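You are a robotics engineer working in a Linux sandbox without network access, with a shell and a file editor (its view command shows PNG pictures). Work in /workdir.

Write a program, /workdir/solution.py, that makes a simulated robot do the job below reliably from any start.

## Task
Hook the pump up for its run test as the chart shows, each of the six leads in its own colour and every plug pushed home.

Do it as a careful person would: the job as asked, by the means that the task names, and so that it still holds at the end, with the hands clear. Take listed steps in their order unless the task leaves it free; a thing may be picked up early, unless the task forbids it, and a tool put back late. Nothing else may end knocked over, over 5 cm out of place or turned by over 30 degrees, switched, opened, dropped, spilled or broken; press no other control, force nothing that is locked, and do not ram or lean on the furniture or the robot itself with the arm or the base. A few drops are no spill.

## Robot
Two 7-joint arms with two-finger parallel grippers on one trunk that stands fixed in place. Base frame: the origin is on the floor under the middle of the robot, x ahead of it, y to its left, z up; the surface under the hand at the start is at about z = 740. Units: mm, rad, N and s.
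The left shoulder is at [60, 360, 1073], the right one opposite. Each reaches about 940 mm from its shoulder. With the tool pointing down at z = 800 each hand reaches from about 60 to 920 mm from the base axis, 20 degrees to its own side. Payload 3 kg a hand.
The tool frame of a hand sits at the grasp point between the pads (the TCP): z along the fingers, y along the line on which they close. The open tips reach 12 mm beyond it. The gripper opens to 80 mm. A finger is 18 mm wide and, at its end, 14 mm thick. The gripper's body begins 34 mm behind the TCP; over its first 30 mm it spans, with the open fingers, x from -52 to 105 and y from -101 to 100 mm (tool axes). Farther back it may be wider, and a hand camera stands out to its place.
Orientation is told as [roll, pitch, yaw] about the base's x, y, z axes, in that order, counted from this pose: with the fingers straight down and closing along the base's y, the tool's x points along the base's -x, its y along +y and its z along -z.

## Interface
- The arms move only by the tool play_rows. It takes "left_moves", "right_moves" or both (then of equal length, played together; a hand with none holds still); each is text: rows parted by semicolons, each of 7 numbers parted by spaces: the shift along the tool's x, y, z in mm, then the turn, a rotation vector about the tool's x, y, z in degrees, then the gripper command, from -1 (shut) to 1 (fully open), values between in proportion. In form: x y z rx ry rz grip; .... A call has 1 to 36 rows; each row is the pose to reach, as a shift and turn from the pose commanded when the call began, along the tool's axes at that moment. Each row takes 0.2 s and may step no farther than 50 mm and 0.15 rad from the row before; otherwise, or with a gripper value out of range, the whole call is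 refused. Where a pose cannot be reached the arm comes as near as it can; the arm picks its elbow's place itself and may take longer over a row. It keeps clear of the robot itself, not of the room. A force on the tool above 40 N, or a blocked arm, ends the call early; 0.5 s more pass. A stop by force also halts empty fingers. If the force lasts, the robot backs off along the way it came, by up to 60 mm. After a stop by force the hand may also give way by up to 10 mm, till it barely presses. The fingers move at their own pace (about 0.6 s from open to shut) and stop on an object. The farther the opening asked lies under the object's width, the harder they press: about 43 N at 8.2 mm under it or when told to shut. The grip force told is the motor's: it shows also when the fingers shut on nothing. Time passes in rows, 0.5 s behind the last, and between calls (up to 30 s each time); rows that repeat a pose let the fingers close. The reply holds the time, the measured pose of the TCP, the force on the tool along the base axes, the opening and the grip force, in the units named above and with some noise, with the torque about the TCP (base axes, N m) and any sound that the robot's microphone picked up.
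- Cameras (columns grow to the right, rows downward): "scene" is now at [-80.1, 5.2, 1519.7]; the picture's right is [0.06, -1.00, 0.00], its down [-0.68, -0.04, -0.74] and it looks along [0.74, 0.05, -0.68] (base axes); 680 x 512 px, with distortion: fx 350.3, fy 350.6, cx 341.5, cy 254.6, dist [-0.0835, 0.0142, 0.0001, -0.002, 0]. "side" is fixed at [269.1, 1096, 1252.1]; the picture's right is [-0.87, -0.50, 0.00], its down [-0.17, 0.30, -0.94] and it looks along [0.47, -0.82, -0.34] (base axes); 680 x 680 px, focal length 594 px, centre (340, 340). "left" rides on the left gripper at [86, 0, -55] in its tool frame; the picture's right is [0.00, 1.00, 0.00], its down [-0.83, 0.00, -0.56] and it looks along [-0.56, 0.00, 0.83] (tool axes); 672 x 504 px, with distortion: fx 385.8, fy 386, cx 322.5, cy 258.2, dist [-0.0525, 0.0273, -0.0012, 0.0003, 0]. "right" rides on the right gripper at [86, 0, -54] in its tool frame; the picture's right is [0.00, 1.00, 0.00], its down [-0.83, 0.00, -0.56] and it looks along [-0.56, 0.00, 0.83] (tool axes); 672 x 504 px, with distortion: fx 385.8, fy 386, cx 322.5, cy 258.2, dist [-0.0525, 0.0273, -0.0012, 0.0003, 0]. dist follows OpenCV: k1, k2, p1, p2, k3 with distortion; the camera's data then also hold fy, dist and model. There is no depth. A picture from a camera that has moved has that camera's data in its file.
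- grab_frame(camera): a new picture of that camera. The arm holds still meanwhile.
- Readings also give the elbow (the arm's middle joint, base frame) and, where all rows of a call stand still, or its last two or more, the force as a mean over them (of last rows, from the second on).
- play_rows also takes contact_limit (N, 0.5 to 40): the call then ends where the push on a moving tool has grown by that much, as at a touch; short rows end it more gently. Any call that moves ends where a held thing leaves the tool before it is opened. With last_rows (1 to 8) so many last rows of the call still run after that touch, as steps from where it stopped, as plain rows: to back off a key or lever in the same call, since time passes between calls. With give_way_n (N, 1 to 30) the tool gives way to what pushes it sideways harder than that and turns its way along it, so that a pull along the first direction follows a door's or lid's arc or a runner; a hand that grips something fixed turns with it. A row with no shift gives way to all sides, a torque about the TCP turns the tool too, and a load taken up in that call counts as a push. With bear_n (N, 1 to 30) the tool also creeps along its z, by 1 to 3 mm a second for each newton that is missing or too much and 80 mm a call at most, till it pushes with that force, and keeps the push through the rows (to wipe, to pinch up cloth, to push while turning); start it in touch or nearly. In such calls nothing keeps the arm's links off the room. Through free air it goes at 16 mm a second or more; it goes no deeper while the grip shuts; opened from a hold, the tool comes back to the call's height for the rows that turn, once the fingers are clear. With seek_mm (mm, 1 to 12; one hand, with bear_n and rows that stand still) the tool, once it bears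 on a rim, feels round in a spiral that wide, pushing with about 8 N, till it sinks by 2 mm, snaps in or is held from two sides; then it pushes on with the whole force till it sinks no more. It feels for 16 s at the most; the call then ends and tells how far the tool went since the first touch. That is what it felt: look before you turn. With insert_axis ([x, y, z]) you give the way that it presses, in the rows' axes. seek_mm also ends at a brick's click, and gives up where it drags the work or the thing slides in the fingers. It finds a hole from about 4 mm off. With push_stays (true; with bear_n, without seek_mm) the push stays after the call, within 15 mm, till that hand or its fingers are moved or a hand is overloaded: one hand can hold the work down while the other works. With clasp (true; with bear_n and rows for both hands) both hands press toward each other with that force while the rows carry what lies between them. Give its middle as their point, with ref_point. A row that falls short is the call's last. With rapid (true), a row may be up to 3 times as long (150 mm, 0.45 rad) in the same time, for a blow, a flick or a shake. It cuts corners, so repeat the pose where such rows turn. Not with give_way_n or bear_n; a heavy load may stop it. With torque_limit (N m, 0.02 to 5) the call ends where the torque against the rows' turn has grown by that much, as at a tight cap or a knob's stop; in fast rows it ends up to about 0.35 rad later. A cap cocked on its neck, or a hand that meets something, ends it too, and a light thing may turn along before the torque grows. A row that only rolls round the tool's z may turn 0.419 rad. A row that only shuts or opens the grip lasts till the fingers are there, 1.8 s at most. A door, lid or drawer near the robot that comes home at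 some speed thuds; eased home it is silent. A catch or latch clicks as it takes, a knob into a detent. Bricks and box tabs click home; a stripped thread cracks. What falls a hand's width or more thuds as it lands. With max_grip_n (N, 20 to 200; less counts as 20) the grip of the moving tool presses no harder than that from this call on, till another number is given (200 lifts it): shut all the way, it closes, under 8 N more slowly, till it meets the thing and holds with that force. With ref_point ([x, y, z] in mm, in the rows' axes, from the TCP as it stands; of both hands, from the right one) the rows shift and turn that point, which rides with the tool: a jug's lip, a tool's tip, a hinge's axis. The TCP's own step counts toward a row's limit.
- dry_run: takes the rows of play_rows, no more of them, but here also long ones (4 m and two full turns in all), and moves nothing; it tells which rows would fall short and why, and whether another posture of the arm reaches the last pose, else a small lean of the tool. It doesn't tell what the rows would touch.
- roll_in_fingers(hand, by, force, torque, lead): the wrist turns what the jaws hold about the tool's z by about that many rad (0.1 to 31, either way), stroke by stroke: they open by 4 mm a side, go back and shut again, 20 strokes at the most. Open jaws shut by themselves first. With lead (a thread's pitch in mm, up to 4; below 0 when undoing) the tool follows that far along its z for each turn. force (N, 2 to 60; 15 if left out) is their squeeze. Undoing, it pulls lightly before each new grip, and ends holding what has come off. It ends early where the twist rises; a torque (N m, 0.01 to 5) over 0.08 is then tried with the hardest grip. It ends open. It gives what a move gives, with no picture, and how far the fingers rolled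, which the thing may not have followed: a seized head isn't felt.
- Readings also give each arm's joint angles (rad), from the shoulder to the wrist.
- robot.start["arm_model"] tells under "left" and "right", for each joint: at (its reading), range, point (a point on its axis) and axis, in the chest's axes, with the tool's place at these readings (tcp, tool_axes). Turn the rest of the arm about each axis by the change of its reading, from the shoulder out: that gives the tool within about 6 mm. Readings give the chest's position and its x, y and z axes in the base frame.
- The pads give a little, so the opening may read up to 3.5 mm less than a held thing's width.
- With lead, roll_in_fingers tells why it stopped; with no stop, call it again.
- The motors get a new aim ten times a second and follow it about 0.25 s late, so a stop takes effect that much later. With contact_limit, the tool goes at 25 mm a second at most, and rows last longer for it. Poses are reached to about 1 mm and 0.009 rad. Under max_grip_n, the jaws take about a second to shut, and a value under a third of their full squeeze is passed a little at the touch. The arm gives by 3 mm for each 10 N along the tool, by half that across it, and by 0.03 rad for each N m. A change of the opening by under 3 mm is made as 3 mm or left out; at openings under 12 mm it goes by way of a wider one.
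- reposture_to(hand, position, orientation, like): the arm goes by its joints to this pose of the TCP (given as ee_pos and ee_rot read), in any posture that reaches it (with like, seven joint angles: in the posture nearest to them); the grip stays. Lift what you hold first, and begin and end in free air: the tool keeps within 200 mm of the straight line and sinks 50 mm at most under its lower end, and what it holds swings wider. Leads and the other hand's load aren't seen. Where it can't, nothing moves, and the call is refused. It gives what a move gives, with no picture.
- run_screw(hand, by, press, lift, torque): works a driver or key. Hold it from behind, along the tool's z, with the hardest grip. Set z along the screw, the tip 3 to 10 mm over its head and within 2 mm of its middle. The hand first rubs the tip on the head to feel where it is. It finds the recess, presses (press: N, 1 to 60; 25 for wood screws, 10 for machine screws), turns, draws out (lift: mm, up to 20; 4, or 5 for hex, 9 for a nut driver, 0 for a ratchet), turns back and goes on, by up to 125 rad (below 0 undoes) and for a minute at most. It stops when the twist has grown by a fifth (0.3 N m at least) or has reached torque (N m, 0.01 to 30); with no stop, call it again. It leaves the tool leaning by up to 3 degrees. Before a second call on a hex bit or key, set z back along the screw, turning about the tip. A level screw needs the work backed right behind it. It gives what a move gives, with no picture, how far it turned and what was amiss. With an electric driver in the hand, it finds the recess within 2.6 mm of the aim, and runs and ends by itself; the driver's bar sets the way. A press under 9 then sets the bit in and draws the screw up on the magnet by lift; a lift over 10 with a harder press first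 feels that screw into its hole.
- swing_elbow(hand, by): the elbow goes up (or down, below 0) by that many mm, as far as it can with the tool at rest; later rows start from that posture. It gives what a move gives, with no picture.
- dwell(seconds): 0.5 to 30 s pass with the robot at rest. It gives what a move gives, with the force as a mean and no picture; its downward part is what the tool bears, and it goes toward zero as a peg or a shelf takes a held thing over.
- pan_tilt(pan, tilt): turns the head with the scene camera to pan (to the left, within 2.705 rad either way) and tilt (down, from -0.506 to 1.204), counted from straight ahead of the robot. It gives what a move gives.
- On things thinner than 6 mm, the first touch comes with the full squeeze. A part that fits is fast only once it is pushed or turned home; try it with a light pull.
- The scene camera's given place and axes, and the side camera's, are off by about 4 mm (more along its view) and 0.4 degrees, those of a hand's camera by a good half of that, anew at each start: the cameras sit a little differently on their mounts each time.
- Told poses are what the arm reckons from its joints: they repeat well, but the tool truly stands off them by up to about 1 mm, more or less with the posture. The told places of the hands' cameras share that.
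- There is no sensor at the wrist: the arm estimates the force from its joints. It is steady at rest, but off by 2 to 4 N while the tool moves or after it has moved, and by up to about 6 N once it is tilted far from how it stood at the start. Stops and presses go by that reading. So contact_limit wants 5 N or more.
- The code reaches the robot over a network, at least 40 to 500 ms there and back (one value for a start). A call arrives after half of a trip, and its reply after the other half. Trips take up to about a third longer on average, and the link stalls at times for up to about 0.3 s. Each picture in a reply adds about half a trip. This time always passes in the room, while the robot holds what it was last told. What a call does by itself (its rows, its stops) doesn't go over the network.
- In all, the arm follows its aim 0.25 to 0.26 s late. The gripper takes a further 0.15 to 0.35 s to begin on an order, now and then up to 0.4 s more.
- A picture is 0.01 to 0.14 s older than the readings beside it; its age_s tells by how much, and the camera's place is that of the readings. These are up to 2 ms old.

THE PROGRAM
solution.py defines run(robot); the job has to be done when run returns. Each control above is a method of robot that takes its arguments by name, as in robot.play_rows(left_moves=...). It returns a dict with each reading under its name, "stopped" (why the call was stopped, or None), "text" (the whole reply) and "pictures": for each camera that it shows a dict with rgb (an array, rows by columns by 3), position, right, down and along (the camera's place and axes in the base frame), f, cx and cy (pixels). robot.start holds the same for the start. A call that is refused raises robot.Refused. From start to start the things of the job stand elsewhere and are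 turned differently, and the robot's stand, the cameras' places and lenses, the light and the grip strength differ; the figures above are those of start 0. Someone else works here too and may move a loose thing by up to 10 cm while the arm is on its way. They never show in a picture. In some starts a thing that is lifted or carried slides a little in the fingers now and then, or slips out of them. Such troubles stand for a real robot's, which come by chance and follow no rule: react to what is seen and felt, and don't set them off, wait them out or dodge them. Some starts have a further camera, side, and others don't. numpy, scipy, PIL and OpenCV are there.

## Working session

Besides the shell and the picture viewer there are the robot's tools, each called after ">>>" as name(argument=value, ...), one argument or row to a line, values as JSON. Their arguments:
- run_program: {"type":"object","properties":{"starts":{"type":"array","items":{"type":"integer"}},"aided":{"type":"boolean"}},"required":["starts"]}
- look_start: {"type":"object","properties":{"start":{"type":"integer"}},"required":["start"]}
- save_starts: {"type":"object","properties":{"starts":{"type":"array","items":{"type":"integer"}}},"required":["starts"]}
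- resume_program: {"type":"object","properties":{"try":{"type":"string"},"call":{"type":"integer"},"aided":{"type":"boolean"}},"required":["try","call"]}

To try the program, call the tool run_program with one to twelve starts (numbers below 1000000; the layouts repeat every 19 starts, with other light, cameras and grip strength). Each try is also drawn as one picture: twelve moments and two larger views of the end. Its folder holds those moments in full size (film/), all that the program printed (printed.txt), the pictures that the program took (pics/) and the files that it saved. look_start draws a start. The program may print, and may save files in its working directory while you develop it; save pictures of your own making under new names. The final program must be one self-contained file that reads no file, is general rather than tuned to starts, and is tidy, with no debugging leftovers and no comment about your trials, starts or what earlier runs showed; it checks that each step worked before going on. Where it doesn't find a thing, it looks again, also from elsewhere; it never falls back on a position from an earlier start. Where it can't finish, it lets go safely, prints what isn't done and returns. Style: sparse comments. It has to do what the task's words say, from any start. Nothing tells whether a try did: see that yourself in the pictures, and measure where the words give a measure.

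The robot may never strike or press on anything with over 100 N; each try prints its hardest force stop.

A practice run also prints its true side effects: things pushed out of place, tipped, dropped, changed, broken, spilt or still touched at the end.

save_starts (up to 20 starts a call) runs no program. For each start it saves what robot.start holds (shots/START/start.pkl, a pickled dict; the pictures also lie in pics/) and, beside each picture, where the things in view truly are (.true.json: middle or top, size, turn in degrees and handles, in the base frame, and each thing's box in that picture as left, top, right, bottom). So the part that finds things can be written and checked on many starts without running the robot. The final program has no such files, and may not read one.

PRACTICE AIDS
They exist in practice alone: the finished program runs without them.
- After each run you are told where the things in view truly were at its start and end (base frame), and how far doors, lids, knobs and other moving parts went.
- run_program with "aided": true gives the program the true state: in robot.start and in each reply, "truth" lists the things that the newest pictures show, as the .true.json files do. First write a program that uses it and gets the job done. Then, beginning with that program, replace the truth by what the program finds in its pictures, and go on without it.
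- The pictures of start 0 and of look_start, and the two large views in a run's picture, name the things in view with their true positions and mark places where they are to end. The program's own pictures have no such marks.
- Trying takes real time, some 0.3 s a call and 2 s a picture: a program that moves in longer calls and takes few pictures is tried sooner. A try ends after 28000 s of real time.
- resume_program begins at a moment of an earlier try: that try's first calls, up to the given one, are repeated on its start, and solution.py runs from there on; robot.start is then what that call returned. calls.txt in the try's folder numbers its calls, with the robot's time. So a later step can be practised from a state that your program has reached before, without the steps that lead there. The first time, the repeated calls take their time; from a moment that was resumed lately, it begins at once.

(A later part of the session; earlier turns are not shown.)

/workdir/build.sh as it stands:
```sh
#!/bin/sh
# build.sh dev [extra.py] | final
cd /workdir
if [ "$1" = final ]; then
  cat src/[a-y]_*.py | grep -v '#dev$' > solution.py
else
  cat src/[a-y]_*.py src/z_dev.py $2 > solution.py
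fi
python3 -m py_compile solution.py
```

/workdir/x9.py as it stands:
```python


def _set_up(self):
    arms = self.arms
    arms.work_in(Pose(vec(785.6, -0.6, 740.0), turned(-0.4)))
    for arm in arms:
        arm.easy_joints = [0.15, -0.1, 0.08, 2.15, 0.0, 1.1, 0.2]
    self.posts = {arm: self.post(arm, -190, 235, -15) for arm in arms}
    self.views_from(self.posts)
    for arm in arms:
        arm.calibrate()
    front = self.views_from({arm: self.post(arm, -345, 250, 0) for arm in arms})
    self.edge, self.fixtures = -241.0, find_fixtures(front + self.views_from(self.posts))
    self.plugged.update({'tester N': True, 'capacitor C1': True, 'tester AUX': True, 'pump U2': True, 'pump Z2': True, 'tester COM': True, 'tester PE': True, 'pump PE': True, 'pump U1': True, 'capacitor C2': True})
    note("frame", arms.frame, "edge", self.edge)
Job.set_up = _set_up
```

```bash
cd /workdir && rm -rf src_v7 && cp -r src src_v7 && ./build.sh dev x9.py && python3 -c "import ast;ast.parse(open('solution.py').read())" && cat src/g_job.py
```

```text
# ---------------------------------------------------------------- the job

MOST_STEPS, MOST_TRIES = 80, 6
TUG = 90  # mm that a plug is dragged by its lead's other end


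def plugging_grips(socket):
    return TESTER_GRIPS if socket.startswith("tester") else PLUGGING_GRIPS


def way_up(grip, plug, tool):
    return [tool.moved(shift) for shift in grip.shifts_up(plug)]


def way_to_socket(lifted, socket):
    """From over a plug's place along the boxes and down to where the camera sees both plug and socket."""
    mouth, (low, high, _) = mouth_of(socket), box_of(socket)
    showing = Pose(mouth + (-100, np.copysign(57, (low + high) / 2 - mouth[1]), 22), tool_axes(0, pitch_of(lifted)))
    return [Pose(vec(min(lifted.p[0], CARRY_X), lifted.p[1], CARRY_Z), lifted.R),
            Pose(vec(CARRY_X, showing.p[1], CARRY_Z), showing.R), showing]


class Job:
    def __init__(self, robot):
        self.arms = Arms(robot)
        _ARMS.append(self.arms)  #dev
        self.plugged = {}  # socket: whether its plug is known to be home
        self.tries, self.misses = Counter(), Counter()
        self.leash = {}  # socket: how far from its other end a plug got before a cord held it back
        self.busy = None

    # ------------------------------------------------------------ looking

    def post(self, arm, x, y, pitch):
        """A pose for looking at the bench, y mm to the arm's own side of the rig's middle, or as near as it reaches."""
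        y = max(y, 20 - arm.side * self.arms.frame.p[1])
        return camera_over(x, y * arm.side, 350, pitch)

    def views_from(self, poses):
        for arm in poses:
            arm.opening = 80
        for tries_left in (3, 2, 1, 0):
            stopped = self.arms.move({arm: [Pose(vec(*arm.aim.p[:2], max(arm.aim.p[2], 170)), arm.aim.R), pose]
                                      for arm, pose in poses.items()}) or ""
            twisted = [arm for arm, pose in poses.items() if arm.twisted or stopped == FELL_SHORT and not arm.is_at(pose)]
            if not (tries_left and (stopped or twisted)):
                break
            for arm in poses:
                if f"({arm.name} hand)" in stopped:
                    note("CLEAR", arm.name, arm.pose)  #dev
                    arm.come_clear()
                elif arm in twisted:
                    note("UNTWIST", arm.name, arm.pose, arm.reading("joint angles"))  #dev
                    arm.untwist()
        return [arm.look() for arm in poses]

    def set_up(self):
        arms, start = self.arms, self.arms.readings
        uncalibrated = [arm for arm in arms if not arm.calibrate(start)]
        views = [arm.look(start) for arm in arms]
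        rig = find_rig(views, BENCH_Z)
        for shift in (0, 200, -200):
            if rig is None:
                views = self.views_from({arm: camera_over(420, 230 * arm.side + shift, BENCH_Z + 370, 0) for arm in arms})
                rig = find_rig(views, BENCH_Z)
        if rig is None:
            raise Setback("the sockets are nowhere to be seen")
        on_the_bench = vec(4, 4, 0.01, 0.01, 0.01, 0.4)
        arms.work_in(fit_rig(views, rig, SOCKETS, on_the_bench, (8, 4, 2))[0])
        front_views = self.views_from({arm: self.post(arm, -345, 250, 0) for arm in arms})
        for arm in uncalibrated:
            arm.calibrate()
        self.posts = {arm: self.post(arm, -190, 235, -15) for arm in arms}
        views = self.views_from(self.posts)
        self.edge, self.fixtures = find_front_edge(front_views) or -200, find_fixtures(front_views + views)
        arms.work_in(fit_rig(views, ORIGIN, SOCKETS, on_the_bench, (5, 3, 2))[0])
        note("frame", arms.frame, "edge", self.edge, keep("setup", views=front_views, fixtures=self.fixtures))  #dev

    def look_over(self):
        """Finds the loose plugs, from further poses too if some are missing or cords may hang where the pictures meet."""
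        outer = {arm: self.post(arm, -250, 420, -8) for arm in self.arms}
        middle = max(self.arms, key=lambda arm: arm.side * self.arms.frame.p[1])
        views = []
        for poses in self.posts, outer, {middle: camera_over(-190, 0, 385, -15)}:
            views += self.views_from(poses)
            self.survey_from(views)
            found = len(self.room.plugs) + len(self.plugged) == len(SOCKETS)
            if found and not any(abs(SOCKETS[socket]) < 50 and abs(plug.pose.p[1]) < 100
                                 for socket in self.plugged for plug in self.plugs):
                break
        note("survey", keep("survey", views=views, plugged=dict(self.plugged), edge=self.edge, fixtures=self.fixtures, tries=dict(self.tries)), sum(p.seen for p in self.plugs), "loose", len(self.plugged), "in", len(views), "views", [a.reading("joint angles")[:3:2] for a in self.arms])  #dev

    def survey_from(self, views):
        survey = Survey(views, self.fixtures, self.edge, self.plugged)
        self.plugs = survey.loose_plugs()
        self.room = Room(survey, [plug for plug in self.plugs if plug.seen], self.plugged, self.fixtures)

    def plan_grips(self):
        """Finds the plugs that could be plugged in from where they lie, and the hand for each."""
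        for plug in self.room.plugs:
            grips, yaw = plugging_grips(plug.socket), heading(plug.pose.R[:, 0])
            if 103 < abs(yaw) < 145:
                grips = grips + [SkewGrip(-np.sign(yaw) * min(abs(yaw) - 95, 25), *grips[0][1:])]
            for grip, crowded in self.room.fitting_grips(plug, grips):
                plug.arm = self.hand_to_plug_in(grip, plug.pose, plug.socket)
                if plug.arm:
                    plug.grip, plug.crowded = grip, crowded
                    break

    def inspect(self):
        """Looks closely at the plugs in their sockets; returns the mouths and depths of those to press again."""
        doubtful = {}
        for low, high, _ in BOXES:
            sockets = [socket for socket, y in SOCKETS.items() if low < y < high]
            for x, z, pitch in ((-128, 205, -6), (-170, 240, 0)):
                pose = camera_over(x, (low + high) / 2, z, pitch)
                way = [pose.moved((-30, 0, 60)), pose]
                arm = self.hand_for(way, pose.p[1])
                if arm:
                    self.start_with(arm, way, 80)
                    doubtful.update(self.judge(arm.look(), sockets))
                    arm.go(way[0])
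                    break
        return doubtful

    def judge(self, view, sockets):
        rig, _ = fit_rig([view], ORIGIN, sockets, vec(1.5, 1.5, 1.5, 0.01, 0.01, 0.2), (5, 3, 2), self.plugged)
        note("inspect", keep("inspect", view=view, rig=rig), rig, _)  #dev
        for socket in set(sockets) & set(self.plugged):
            colour, mouth, mendings = COLOUR_OF[socket], rig.at(mouth_of(socket)), self.tries["mend", socket]
            depth, share = depth_in_socket(view, colour, mouth)
            note("  look", socket, depth, share, self.plugged[socket])  #dev
            shows = share > (0.33 if colour == "black" else 0.4)
            if shows:
                self.plugged[socket] = depth > PROUD and (self.plugged[socket] or mendings > 0)
            if not (shows and self.plugged[socket]) and mendings < (1 if self.plugged[socket] else 5):
                yield socket, (mouth, min(depth, HOME_DEPTH) if shows else HOME_DEPTH)

    # ------------------------------------------------------------ choosing

    def reaches(self, arm, way):
        in_range = all(arm.side * self.arms.frame.at(pose.p)[1] > -260 for pose in way)
        return in_range and self.room.passable(arm.rows_along(way, 25, 10)) and arm.can_go(way)

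    def hand_for(self, way, y):
        """The hand that can go this way, by preference the one on the side of y."""
        arms = sorted(self.arms, key=lambda arm: -arm.side * self.arms.frame.at((0, y, 0))[1])
        return next((arm for arm in arms if self.reaches(arm, way)), None)

    def hand_to_plug_in(self, grip, pose, socket):
        tool = grip.on(pose)
        up = way_up(grip, pose, tool)
        way = way_to_socket(up[-1], socket)
        at_socket = Pose(mouth_of(socket) + (-30, 0, 30), way[-1].R)
        return self.hand_for([*hover_over(tool), tool, *up, *way, at_socket], (tool.p[1] + at_socket.p[1]) / 2)

    def make_way(self, arm, way):
        """Takes the other hand aside if this way would come close to it."""
        idle = self.arms.other(arm)
        if min(idle.side * (idle.aim.p[1] - pose.p[1]) for pose in way) < 370:
            idle.go(idle.rest)

    def start_with(self, arm, way, opening, later=()):
        self.busy, arm.opening = arm, opening
        self.make_way(arm, [*way, *later])
        arm.go(way[0])
        arm.go(*way[1:], step=25)

    def place_cost(self, socket, heights, places, ahead):
        """How ill these places and directions suit a plug that waits to go into this socket."""
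        own_y, socket_y = (self.arms.frame.at(points)[..., 1] for points in (places, mouth_of(socket)))
        reached = [(side * socket_y > -140) & (side * own_y > np.where(side * ahead[:, 1] > 0, -20, -140))
                   for side in HANDS.values()]
        return (self.room.crowding(heights, places, ahead) + 5 * ~np.any(reached, 0)
                + 0.06 * np.maximum(self.edge + 50 - places[:, 0], 0) + 1.2 * exposure(places))

    def parking_costs(self, plug, heights, places, yaws, tug):
        here, ahead, twin = plug.pose.p, toward(yaws), plug.twin
        moved, turn = np.linalg.norm(places - here, axis=1), np.abs(wrap(yaws - heading(plug.pose.R[:, 0])))
        span = np.linalg.norm((places - plug.other_end)[:, :2], axis=1)
        reach = self.leash.get(plug.socket, CORD_LENGTH + 20 - 50 * plug.anchored)
        drag = np.maximum(span - reach, 0)
        slack = np.maximum(min(np.linalg.norm(here - plug.other_end), reach - 10) - span, 0)
        cost = (self.place_cost(plug.socket, heights, places, ahead) + self.room.overlaying(plug, places, ahead)
                + 0.002 * moved + 0.008 * turn + 3 * ((moved < 40) & (turn < 30))
                + 6 * (np.sum(ahead * (places - plug.other_end), 1) < 0) + (slack / 55) ** 2
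                + 0.05 * np.maximum(self.edge + 10 - (places - 110 * ahead)[:, 0], 0))
        if tug:
            return np.where(drag > TUG / 2, cost + 0.1 * np.abs(drag - TUG), np.inf)
        if not (twin and twin.seen):
            return cost + (1 if plug.anchored else 0.05) * drag
        dragged = twin.pose.p + drag[:, None] * unit(places - plug.other_end)
        return cost + 0.006 * drag + (drag / 100) ** 2 + 2 * exposure(dragged)

    def parking_places(self, plug, heights, tug=False):
        """Poses in which the plug would lie ready to be plugged in, best first."""
        spots = grid(np.arange(self.edge + 28, CARRY_X + 3, 6), np.arange(-564, 565, 12), BODY_FLAT)
        places, yaws = np.tile(spots, (4, 1)), np.repeat((84, -84, 55, -55), len(spots))
        cost = self.parking_costs(plug, heights, places, yaws, tug)
        for _ in range(12):
            best = np.argmin(cost)
            if np.isinf(cost[best]):
                return
            place = Pose(places[best], turned(yaws[best]))
            grips = self.room.grips_for(place, plugging_grips(plug.socket), heights, ON_A_CORD)
            note("   park", place, cost[best], len(grips))  #dev
            if grips and (tug or self.hand_to_plug_in(grips[0], place, plug.socket)):
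                yield place
            cost[(np.linalg.norm(places - place.p, axis=1) < 30) & (yaws == yaws[best])] = np.inf

    def steps_for(self, plug):
        """What could be done with this plug, each with its rank: the lowest goes first."""
        tugs = 2 * self.tries["tug", plug.socket]
        if not plug.seen:
            rank = 0 if plug.hanging else 9.5 if plug.anchored else 14
            return [(rank, self.lift_out), (rank + 3 + tugs, self.tug), (rank + 5, self.haul_out)]
        twin, burden = plug.twin, self.room.survey.burden(plug)
        rank = 10 - 2 * exposure(plug.pose.p) + 1.5 * burden
        steps = []
        if plug.grip:
            course, drag = plug.foreseen()
            rank += 2 * self.room.harm(plug, course) + 0.6 * plug.crowded
            if twin:
                rank += 2 * (exposure(twin.pose.p + drag) - exposure(twin.pose.p)) + (np.linalg.norm(drag) / 150) ** 2
                rank += not twin.seen
            steps.append((rank, self.plug_in))
        rank = 1 + plug.pose.p[0] / 100 + 0.4 * burden if plug.near_boxes else rank + (2.6 if plug.grip else 1.5)
        rank = -0.2 if plug.pose.p[0] < self.edge + 12 else rank
        return steps + [(rank, self.relay), (rank + 2, self.relay_over_cords), (rank + 3 + tugs, self.tug),
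                        (rank + 3.5, self.lift_out), (rank + 9, self.relay_through_cords), (rank + 12, self.haul_out)]

    def choices(self):
        steps = [(rank + 2.1 * self.tries[action.__name__, plug.socket], action, plug)
                 for plug in self.plugs for rank, action in self.steps_for(plug)]
        return sorted(steps, key=lambda step: step[0])

    # ------------------------------------------------------------ the steps: each returns False if it can't begin

    def take(self, arm, plug, grip, among_cords):
        """Grips the plug that the hand hovers over; returns its pose in the hand."""
        pose = plug.pose
        for highest in 2.6, 4.6, np.inf:
            pose = self.locate(arm, plug, pose)
            tool = next((tool for tool in (grip.fitted_to(pose).on(pose), grip.on(pose)) if self.room.passable([tool])),
                        Pose(grip.on(pose).p, grip.on(plug.pose).R))
            rest = arm.touch_down(tool, grip.overtravel)
            note("touch", rest, tool)  #dev
            if rest < highest or isinstance(grip, EndGrip) or self.room.intrusion(self.room.tall, tool, PARTED):
                break
            part_cords(arm, grip, tool)
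        if rest > 9:
            raise Setback("the fingers didn't get down to the plug")
        if among_cords and rest < 2.2 and isinstance(grip, SideGrip):
            arm.go(tool.moved((0, 0, 2.8)))
        arm.set_fingers(0, max_grip_n=grip.squeeze)
        note("took", grip, "rest", rest, "z", arm.pose.p[2] - tool.p[2], "gap", arm.gap, "above" * among_cords)  #dev
        if not holds(arm, grip):
            raise Setback("the fingers didn't close on the plug")
        return arm.pose.inverse().then(pose.swung(tool.p, np.radians(grip.turn - square(grip).turn) * UP))

    def locate(self, arm, plug, expected):
        """The plug's pose from close by. Glare may spoil that picture, so at each second miss it is felt for instead."""
        pose = look_closely(arm.look(), plug.colour, expected)
        self.tries["look", plug.socket] += pose is None
        if pose is None and self.tries["look", plug.socket] % 2:
            raise Setback("the plug isn't where it was seen")
        return pose or expected

    def plug_in(self, plug):
        arm, grip, tool, mouth = plug.arm, plug.grip, plug.grip.on(plug.pose), mouth_of(plug.socket)
        way = way_to_socket(way_up(grip, plug.pose, tool)[-1], plug.socket)
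        note("PLUG IN", plug.colour, plug.socket, arm.name, plug.pose, grip, "crowded" * plug.crowded)  #dev
        self.start_with(arm, hover_over(tool), grip.opening, [way[-1], Pose(mouth, way[-1].R)])
        held = self.take(arm, plug, grip, plug.crowded)
        taken = arm.aim
        arm.go(*way_up(grip, plug.pose, taken), *way, step=CARRY_STEP)
        view = arm.look()
        rig, share = fit_rig([view], ORIGIN, [plug.socket], vec(0.01, 2, 2, 0.01, 0.01, 0.01), (8, 4, 2))
        mouth = rig.at(mouth) if share > 0.55 else mouth
        note("mouth", mouth - mouth_of(plug.socket), share, "F", arm.force)  #dev
        if plug.colour != "black":
            held = see_in_hand(arm, view, plug.colour, held, True)
        if sits_well(held) and self.insert(arm, plug.socket, held, mouth):
            return True
        arm.go(way[1], step=CARRY_STEP)
        back = [way[0], taken]
        if plug.crowded or taken.p[2] > tool.p[2] + 2.6:
            targets = map(square(grip).on, self.parking_places(plug, self.room.heights(plug, plug.colour)))
            ways = ([target.moved((0, 0, 70)), target] for target in targets)
            back = next((way for way in ways if self.reaches(arm, way)), back)
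            note("PARK", back[1])  #dev
        self.make_way(arm, back)
        arm.go(back[0], step=CARRY_STEP)
        put_down(arm, back[1], grip.opening)
        raise Setback("the plug sat badly in the fingers")

    def insert(self, arm, socket, held, mouth):
        """Puts the held plug into its socket and lets go, or else backs off with it; tells which."""
        colour = COLOUR_OF[socket]
        black = colour == "black"
        arm.go(lined_up(held, mouth, -45).moved((0, 0, 18)), lined_up(held, mouth, -12).moved((0, 0, 12)), step=12)
        for attempt, (dy, dz) in enumerate(((0, 0), (0, 0), (0, -1.8), (0, 1.8), (1.8, 0), (-1.8, 0))):
            aim = mouth + (0, dy, dz)
            arm.go(lined_up(held, aim, -8), step=20)
            view = look_without_background(arm) if black else arm.look()
            seen = see_in_hand(arm, view, colour, held, black or attempt > 0 or arm.gap < 11.4)
            if sits_well(seen):
                held = seen
            elif seen if black else attempt:
                break
            allowed = depth_allowed(held, socket)
            if allowed < 6:
                break
            arm.go(lined_up(held, aim, -3), step=20)
            push = Push(arm, held, aim)
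            note("tip", arm.pose.then(held).at((PIN_TIP, 0, 0)) - aim, "allowed", allowed, "pitch", pitch_of(arm.pose))  #dev
            if push.start(min(allowed, 10.5)):
                self.plugged[socket] = False
                self.plugged[socket] = push.finish() if allowed > HOME_DEPTH else self.arms.snapped
                depth = min(push.depth, HOME_DEPTH - 2)
                push.let_go()
                if not self.plugged[socket]:
                    self.press(arm, socket, aim, depth)
                back_away(arm)
                note("DONE", socket, self.plugged.get(socket))  #dev
                return True
            arm.go(lined_up(held, aim, -6), step=20)
        arm.go(arm.aim.moved((-20, 0, 20)), step=12)
        return False

    def press(self, arm, socket, mouth, depth):
        push = grip_in_socket(arm, mouth, depth)
        if push is None:
            del self.plugged[socket]
            return
        self.plugged[socket] |= push.finish()
        push.let_go()

    def replug(self, arm, socket, mouth, depth):
        """For a plug that stands proud though it was pressed: a cord may be caught behind its shoulder."""
        push = grip_in_socket(arm, mouth, depth)
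        del self.plugged[socket]
        if push:
            pull_and_shed(arm)
            if not self.insert(arm, socket, push.held, mouth):
                raise Setback("the plug didn't go back in")

    def mend(self, socket, mouth, depth):
        way = [Pose(mouth + offset, tool_axes(0, 38)) for offset in ((-75, 0, 110), (depth - 45, 0, 28))]
        self.tries["mend", socket] += 1
        arm = self.hand_for(way, mouth[1])
        if arm:
            note("PRESS", socket, depth, self.tries["mend", socket])  #dev
            self.start_with(arm, way, SIDE_OPENING)
            if self.tries["mend", socket] % 2 == 0 and depth < PROUD:
                self.replug(arm, socket, mouth, depth)
            else:
                self.press(arm, socket, mouth, depth)
                back_away(arm)

    def carrying_grips(self, plug, allowed):
        """One grip of each kind and direction that has room and is in reach; after each miss another comes first."""
        grips = {}
        ends_free = allowed > CLEAR or not self.room.ends_crossed(plug)
        for kind in TOP_GRIPS, SKEW_GRIPS, END_GRIPS * ends_free, CORD_GRIPS * (allowed == CLEAR):
            heights = self.room.heights(plug, plug.colour if kind == CORD_GRIPS else None)
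            fitting = self.room.grips_for(plug.pose, kind, heights, allowed)
            for grip in sorted(fitting, key=lambda grip: abs(wrap(heading(plug.pose.R[:, 0]) + square(grip).turn))):
                grips.setdefault((type(grip), square(grip).turn), grip)
        tools = {grip: grip.on(plug.pose) for grip in grips.values()}
        grips = [grip for grip, tool in tools.items() if self.hand_for([*hover_over(tool), tool], tool.p[1])]
        first = self.misses[plug.socket] % max(len(grips), 1)
        return grips[first:] + grips[:first]

    def relay(self, plug, allowed=CLEAR, tug=False):
        """Carries a plug that can't be plugged in from where it lies to where it can."""
        grips, heights = self.carrying_grips(plug, allowed), self.room.heights(plug, plug.colour)
        for place in self.parking_places(plug, heights, tug) if grips else ():
            for grip in grips:
                tool, target = grip.on(plug.pose), square(grip).on(place)
                carry = [*way_up(grip, plug.pose, tool), target.moved((0, 0, 65))]
                fits = self.room.grips_for(place, [square(grip)], heights, ON_A_CORD)
                arm = fits and self.hand_for([*hover_over(tool), tool, *carry, target], tool.p[1])
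                if arm:
                    note("RELAY", "tug" * tug, plug.colour, arm.name, plug.pose, "to", place, grip)  #dev
                    self.carry(arm, plug, grip, target, allowed > CLEAR)
                    return True
        return False

    def carry(self, arm, plug, grip, target, among_cords):
        self.start_with(arm, hover_over(grip.on(plug.pose)), grip.opening, [target])
        self.take(arm, plug, grip, among_cords)
        way = [*way_up(grip, plug.pose, arm.aim), target.moved((0, 0, 65))]
        if not plug.anchored:
            arm.go(*way, step=CARRY_STEP)
        elif arm.move(*way, step=CARRY_STEP, contact_limit=20) and holds(arm, grip):
            self.leash[plug.socket] = np.linalg.norm(arm.pose.p - plug.other_end) - 20
            raise Setback("a cord went taut")
        if not holds(arm, grip):
            raise Setback("the plug slipped out")
        put_down(arm, target, grip.opening)

    def relay_over_cords(self, plug):
        return self.relay(plug, ON_A_CORD)

    def relay_through_cords(self, plug):
        return self.relay(plug, THROUGH_CORDS)

    def tug(self, plug):
        """Drags a plug that no grip fits out of its place by the other end of its lead."""
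        return bool(plug.twin and plug.twin.seen and not plug.hanging) and self.relay(plug.twin, tug=True)

    def haul_out(self, plug):
        return self.lift_out(plug, CORD_LENGTH)

    def lift_out(self, plug, within=110):
        """Lifts a plug that is hidden, hemmed in or off the bench by its cord, and lays it down in the open."""
        pinches = list(islice(self.room.pinches(plug, within), 8))
        places = list(islice(self.parking_places(plug, self.room.heights(plug, plug.colour)), 4)) if pinches else []
        for along, tool in pinches:
            for place in places:
                way = way_by_cord(plug, along, tool, place)
                arm = self.hand_for([*hover_over(tool), tool, *way], tool.p[1])
                if arm:
                    note("LIFT", plug.colour, arm.name, "pinch", tool, along, "of", len(plug.course), "+", plug.unseen_cord, "to", place, "via", *way[1:])  #dev
                    self.start_with(arm, hover_over(tool), CordGrip.opening, way)
                    take_cord(arm, plug.colour, tool)
                    if arm.move(*way, step=15, contact_limit=14):
                        raise Setback("the cord didn't follow")
                    arm.set_fingers(CordGrip.opening)
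                    arm.go(arm.aim.moved((0, 0, 90)), step=25)
                    return True
        return False

    # ------------------------------------------------------------ the whole

    def let_go(self):
        """Lowers what the busy hand may hold, opens it and lifts it clear."""
        arm = self.busy
        if arm is None:
            return
        arm.aim = arm.pose
        if arm.opening == 0:
            in_socket = arm.pose.p[0] > -42 and 30 < arm.pose.p[2] < 62 and arm.gap < 15
            if arm.gap > 1 and arm.pose.p[2] > 30 and not in_socket:
                over = vec(np.clip(arm.aim.p[0], self.edge + 60, CARRY_X), *arm.aim.p[1:])
                arm.move(Pose(over, arm.aim.R), Pose(vec(*over[:2], 34), arm.aim.R), step=15, contact_limit=14)
                arm.move(arm.aim.moved((0, 0, -16)), step=2, contact_limit=5)
            arm.set_fingers(max(arm.gap + 9, SIDE_OPENING))
        arm.come_clear()

    def step(self):
        """Does the next thing that needs doing; tells whether there was one."""
        self.look_over()
        self.plan_grips()
        for _, action, plug in self.choices():
            key = action.__name__, plug.socket
            if self.tries[key] < MOST_TRIES:
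                self.tries[key] += 1
                try:
                    if action(plug):
                        return True
                except Setback:
                    self.misses[plug.socket] += 1
                    raise
                self.tries[key] -= 1
        doubtful = self.inspect()
        for socket, (mouth, depth) in doubtful.items():
            self.mend(socket, mouth, depth)
        return bool(doubtful)

    def work(self):
        self.set_up()
        for _ in range(MOST_STEPS):
            try:
                if not self.step():
                    break
            except (Setback, self.arms.robot.Refused) as setback:
                print("Trying anew:", setback)
                note("SETBACK", setback)  #dev
                self.let_go()
            self.busy = None
        for arm in self.arms:
            arm.opening = 80
        self.arms.move({arm: [post] for arm, post in self.posts.items()})


def run(robot):
    robot = Spy(robot)  #dev
    job = Job(robot)
    try:
        job.work()
    except (Setback, robot.Refused) as setback:
        print("Stopped:", setback)
    undone = [f"{COLOUR_OF[socket]} plug in {socket}" for socket in SOCKETS if not job.plugged.get(socket)]
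    print("Not done: " + ", ".join(undone) if undone else "All six leads are plugged home.")
```

>>> resume_program(
  try="023_start29",
  call=587,
)

```text
start 29: the program ran to its end; ended at 1059 s after 107 calls; force stops 0; side effects: none; picture: runs/024_start29/film.png
truly, at the start (base frame, mm): red test lead middle [744.0, -126.0, 743.0]; red test plug middle [774.0, 152.0, 746.0], turned -6.0 degrees; red test plug middle [714.0, -404.0, 746.0], turned 174.0 degrees; blue test lead middle [740.0, -43.0, 746.0]; blue test plug middle [736.0, 235.0, 746.0], turned -173.0 degrees; blue test plug middle [738.0, -321.0, 746.0], turned 7.0 degrees; green test lead middle [593.0, 83.0, 743.0]; green test plug middle [580.0, 362.0, 746.0], turned 3.0 degrees; green test plug middle [608.0, -196.0, 746.0], turned -177.0 degrees; yellow test lead middle [576.0, -53.0, 743.0]; yellow test plug middle [540.0, 221.0, 746.0], turned 22.0 degrees; yellow test plug middle [576.0, -332.0, 746.0], turned 179.0 degrees; white test lead middle [718.0, 91.0, 743.0]; white test plug middle [685.0, 369.0, 746.0], turned 9.0 degrees; white test plug middle [733.0, -187.0, 747.0], turned 178.0 degrees; black test lead middle [627.0, -103.0, 743.0]
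truly, at the end (base frame, mm): red test lead middle [671.0, 43.0, 766.0]; red test plug middle [774.0, 190.0, 782.0], turned -90.0 degrees; red test plug middle [774.0, -114.0, 782.0], turned -90.0 degrees; blue test lead middle [658.0, 6.0, 756.0]; blue test plug middle [774.0, 152.0, 782.0], turned -90.0 degrees; blue test plug middle [774.0, -152.0, 782.0], turned -90.0 degrees; green test lead middle [683.0, -64.0, 762.0]; green test plug middle [774.0, 114.0, 782.0], turned -90.0 degrees; green test plug middle [774.0, -266.0, 782.0], turned -90.0 degrees; yellow test lead middle [663.0, 101.0, 760.0]; yellow test plug middle [774.0, 266.0, 782.0], turned -90.0 degrees; yellow test plug middle [774.0, 19.0, 782.0], turned -90.0 degrees; white test lead middle [679.0, -27.0, 761.0]; white test plug middle [774.0, -19.0, 782.0], turned -90.0 degrees; white test plug middle [774.0, -190.0, 782.0], turned 89.0 degrees; black test lead middle [705.0, -3.0, 768.0]
All six leads are plugged home.
```

```bash
cd /workdir && ./build.sh dev && cat lg.sh fn.sh && cut -c1-200 runs/024_start29/log.txt | head -80
```

```text
#!/bin/sh
# lg.sh RUN  -> main events
grep -E "RELAY|PLUG IN|LIFT|DONE|SETBACK|STOP|PRESS|UNTWIST|CLEAR|heard" runs/$1/log.txt | sed -E 's/, -?0\.0, -?0\.0\]/]/g; s/, 6\.0\]/]/g; s/(EndGrip|SideGrip)\(/(/; s/(turn|pitch|offset|back)=//g; s/np.float64//g; s/ \(the readings.*//; s/; the commanded.*//' | cut -c1-${2:-150}
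f () 
{ 
    awk -v a=$2 -v b=$3 '{t=substr($1,2)+0} t>=a&&t<=b' runs/$1/log.txt | grep -v -E "park|seen|survey" | sed -E 's/, -?0\.0, -?0\.0\]/]/g; s/(turn|pitch|offset|back)=//g' | cut -c1-${4:-170}
}
[906s c11] frame [785.6, -0.6, 740.0][-0.4, -0.0, 0.0] edge -241.00
[916s c19] survey 1 2 loose 10 in 5 views [[0.038, -0.15], [0.342, 0.274]]
[916s c20]    dry: left hand would fall short: row 17 (row 17: the arm is stretched; short by 17.0 mm and 0.0 rad; no clear posture reaches the last pose from here)
[916s c21]    dry: left hand would fall short: row 17 (row 17: the arm is stretched; short by 22.0 mm and 0.0 rad; no clear posture reaches the last pose from here)
[916s c25]    park [-189.0, 324.0, 6.0][84.0, -0.0, 0.0] 1.28 3
[916s c27] RELAY  red left [-198.7, 23.8, 6.0][169.5, -0.0, -0.0] to [-189.0, 324.0, 6.0][84.0, -0.0, 0.0] SideGrip(turn=180, pitch=0, back=-7)
[926s c31] close 2 [-197.5, 22.8, 10.9][169.0, -14.6, 2.8] 0.96 [-1.4, 0.7, 4.9]
[931s c33] touch 0.80 [-204.2, 24.1, 12.0][169.0, -0.0, 180.0]
[932s c34] took SideGrip(turn=180, pitch=0, back=-7) rest 0.80 z 0.80 gap 12.40 
[960s c43] survey 3 2 loose 10 in 2 views [[-0.04, 0.278], [0.052, 0.164]]
[960s c45] PLUG IN white pump Z1 right [-152.1, -108.2, 6.0][-133.5, -0.0, 0.0] SkewGrip(turn=np.float64(25.0), pitch=29, back=8) 
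[970s c49] close 4 [-152.2, -106.9, 7.9][-133.2, -0.6, 28.8] 1.00 [-0.9, -0.9, 1.9]
[975s c51] touch 0.44 [-146.7, -101.1, 14.8][71.8, -29.0, 180.0]
[977s c52] took SkewGrip(turn=np.float64(25.0), pitch=29, back=8) rest 0.44 z 0.94 gap 11.20 
[982s c54] mouth [-0.0, 0.0, 0.3] 1.00 F [-0.2, -0.1, -0.7]
[982s c54] held 5 [-90.4, -133.2, 55.5][-0.1, -1.1, 32.5] 0.60 gap 11.20 
[986s c57] held 6 [-37.8, -189.2, 41.6][0.4, 0.1, 32.4] 0.69 gap 11.20 
[987s c58] tip [-2.8, 0.3, -0.0] allowed 24.39 pitch 29.79
[989s c59] push 10.50 9 -> 6.63 F -0.80 snap False
[992s c60] push 20.50 30 -> 12.02 F 26.28 snap True
[996s c63] DONE pump Z1 True
[998s c64] UNTWIST right [-120.5, -234.3, 274.7][180.0, 14.8, 179.8] [0.867, 0.56, -0.848, 1.595, 0.431, 1.447, -0.063]
[1006s c69] survey 7 1 loose 11 in 2 views [[-0.035, 0.272], [0.143, 0.056]]
[1006s c70] PLUG IN red tester L left [-184.3, 321.4, 6.0][96.8, -0.0, -0.0] SideGrip(turn=0, pitch=33, back=11) 
[1013s c73] close 8 [-184.4, 322.1, 6.8][96.5, -0.0, 1.3] 0.84 [0.6, 0.1, 0.8]
[1019s c75] touch 0.54 [-183.2, 311.1, 14.9][-83.5, -33.0, 180.0]
[1020s c76] took SideGrip(turn=0, pitch=33, back=11) rest 0.54 z 0.54 gap 11.20 
[1025s c78] mouth [-0.0, -1.0, 1.0] 1.00 F [0.8, -1.6, -0.3]
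[1025s c78] held 9 [-91.0, 246.0, 56.2][-0.4, 0.9, 31.9] 0.60 gap 11.20 
[1028s c81] held 10 [-38.9, 189.3, 42.6][1.2, -1.3, 31.3] 0.62 gap 11.20 
[1029s c82] tip [-3.3, -0.2, -0.4] allowed 18.19 pitch 33.40
[1032s c83] push 10.50 9 -> 7.33 F 1.02 snap False
[1034s c84] push 20.50 30 -> 13.38 F 21.64 snap True
[1038s c87] DONE tester L True
[1041s c90] survey 11 0 loose 12 in 2 views [[0.094, 0.113], [0.143, 0.056]]
[1044s c94] inspect 12 [-0.2, 0.1, 0.4][0.4, 0.0, -0.0] 1.00
[1044s c94]   look tester N 15.97 0.78 True
[1044s c94]   look tester COM 16.00 0.51 True
[1044s c94]   look tester PE 15.79 0.77 True
[1044s c94]   look tester AUX 15.80 0.76 True
[1044s c94]   look tester L 16.17 0.76 True
[1051s c100] inspect 13 [-0.4, -0.0, -0.2][0.1, 0.0, -0.0] 1.00
[1051s c100]   look capacitor C2 16.17 0.80 True
[1051s c100]   look capacitor C1 15.85 0.76 True
[1056s c105] inspect 14 [-0.5, -0.1, -0.2][0.3, 0.0, -0.0] 1.00
[1056s c105]   look pump Z2 15.92 0.41 True
[1056s c105]   look pump U1 15.67 0.76 True
[1056s c105]   look pump Z1 15.53 0.76 True
[1056s c105]   look pump U2 15.89 0.74 True
[1056s c105]   look pump PE 16.17 0.80 True
```

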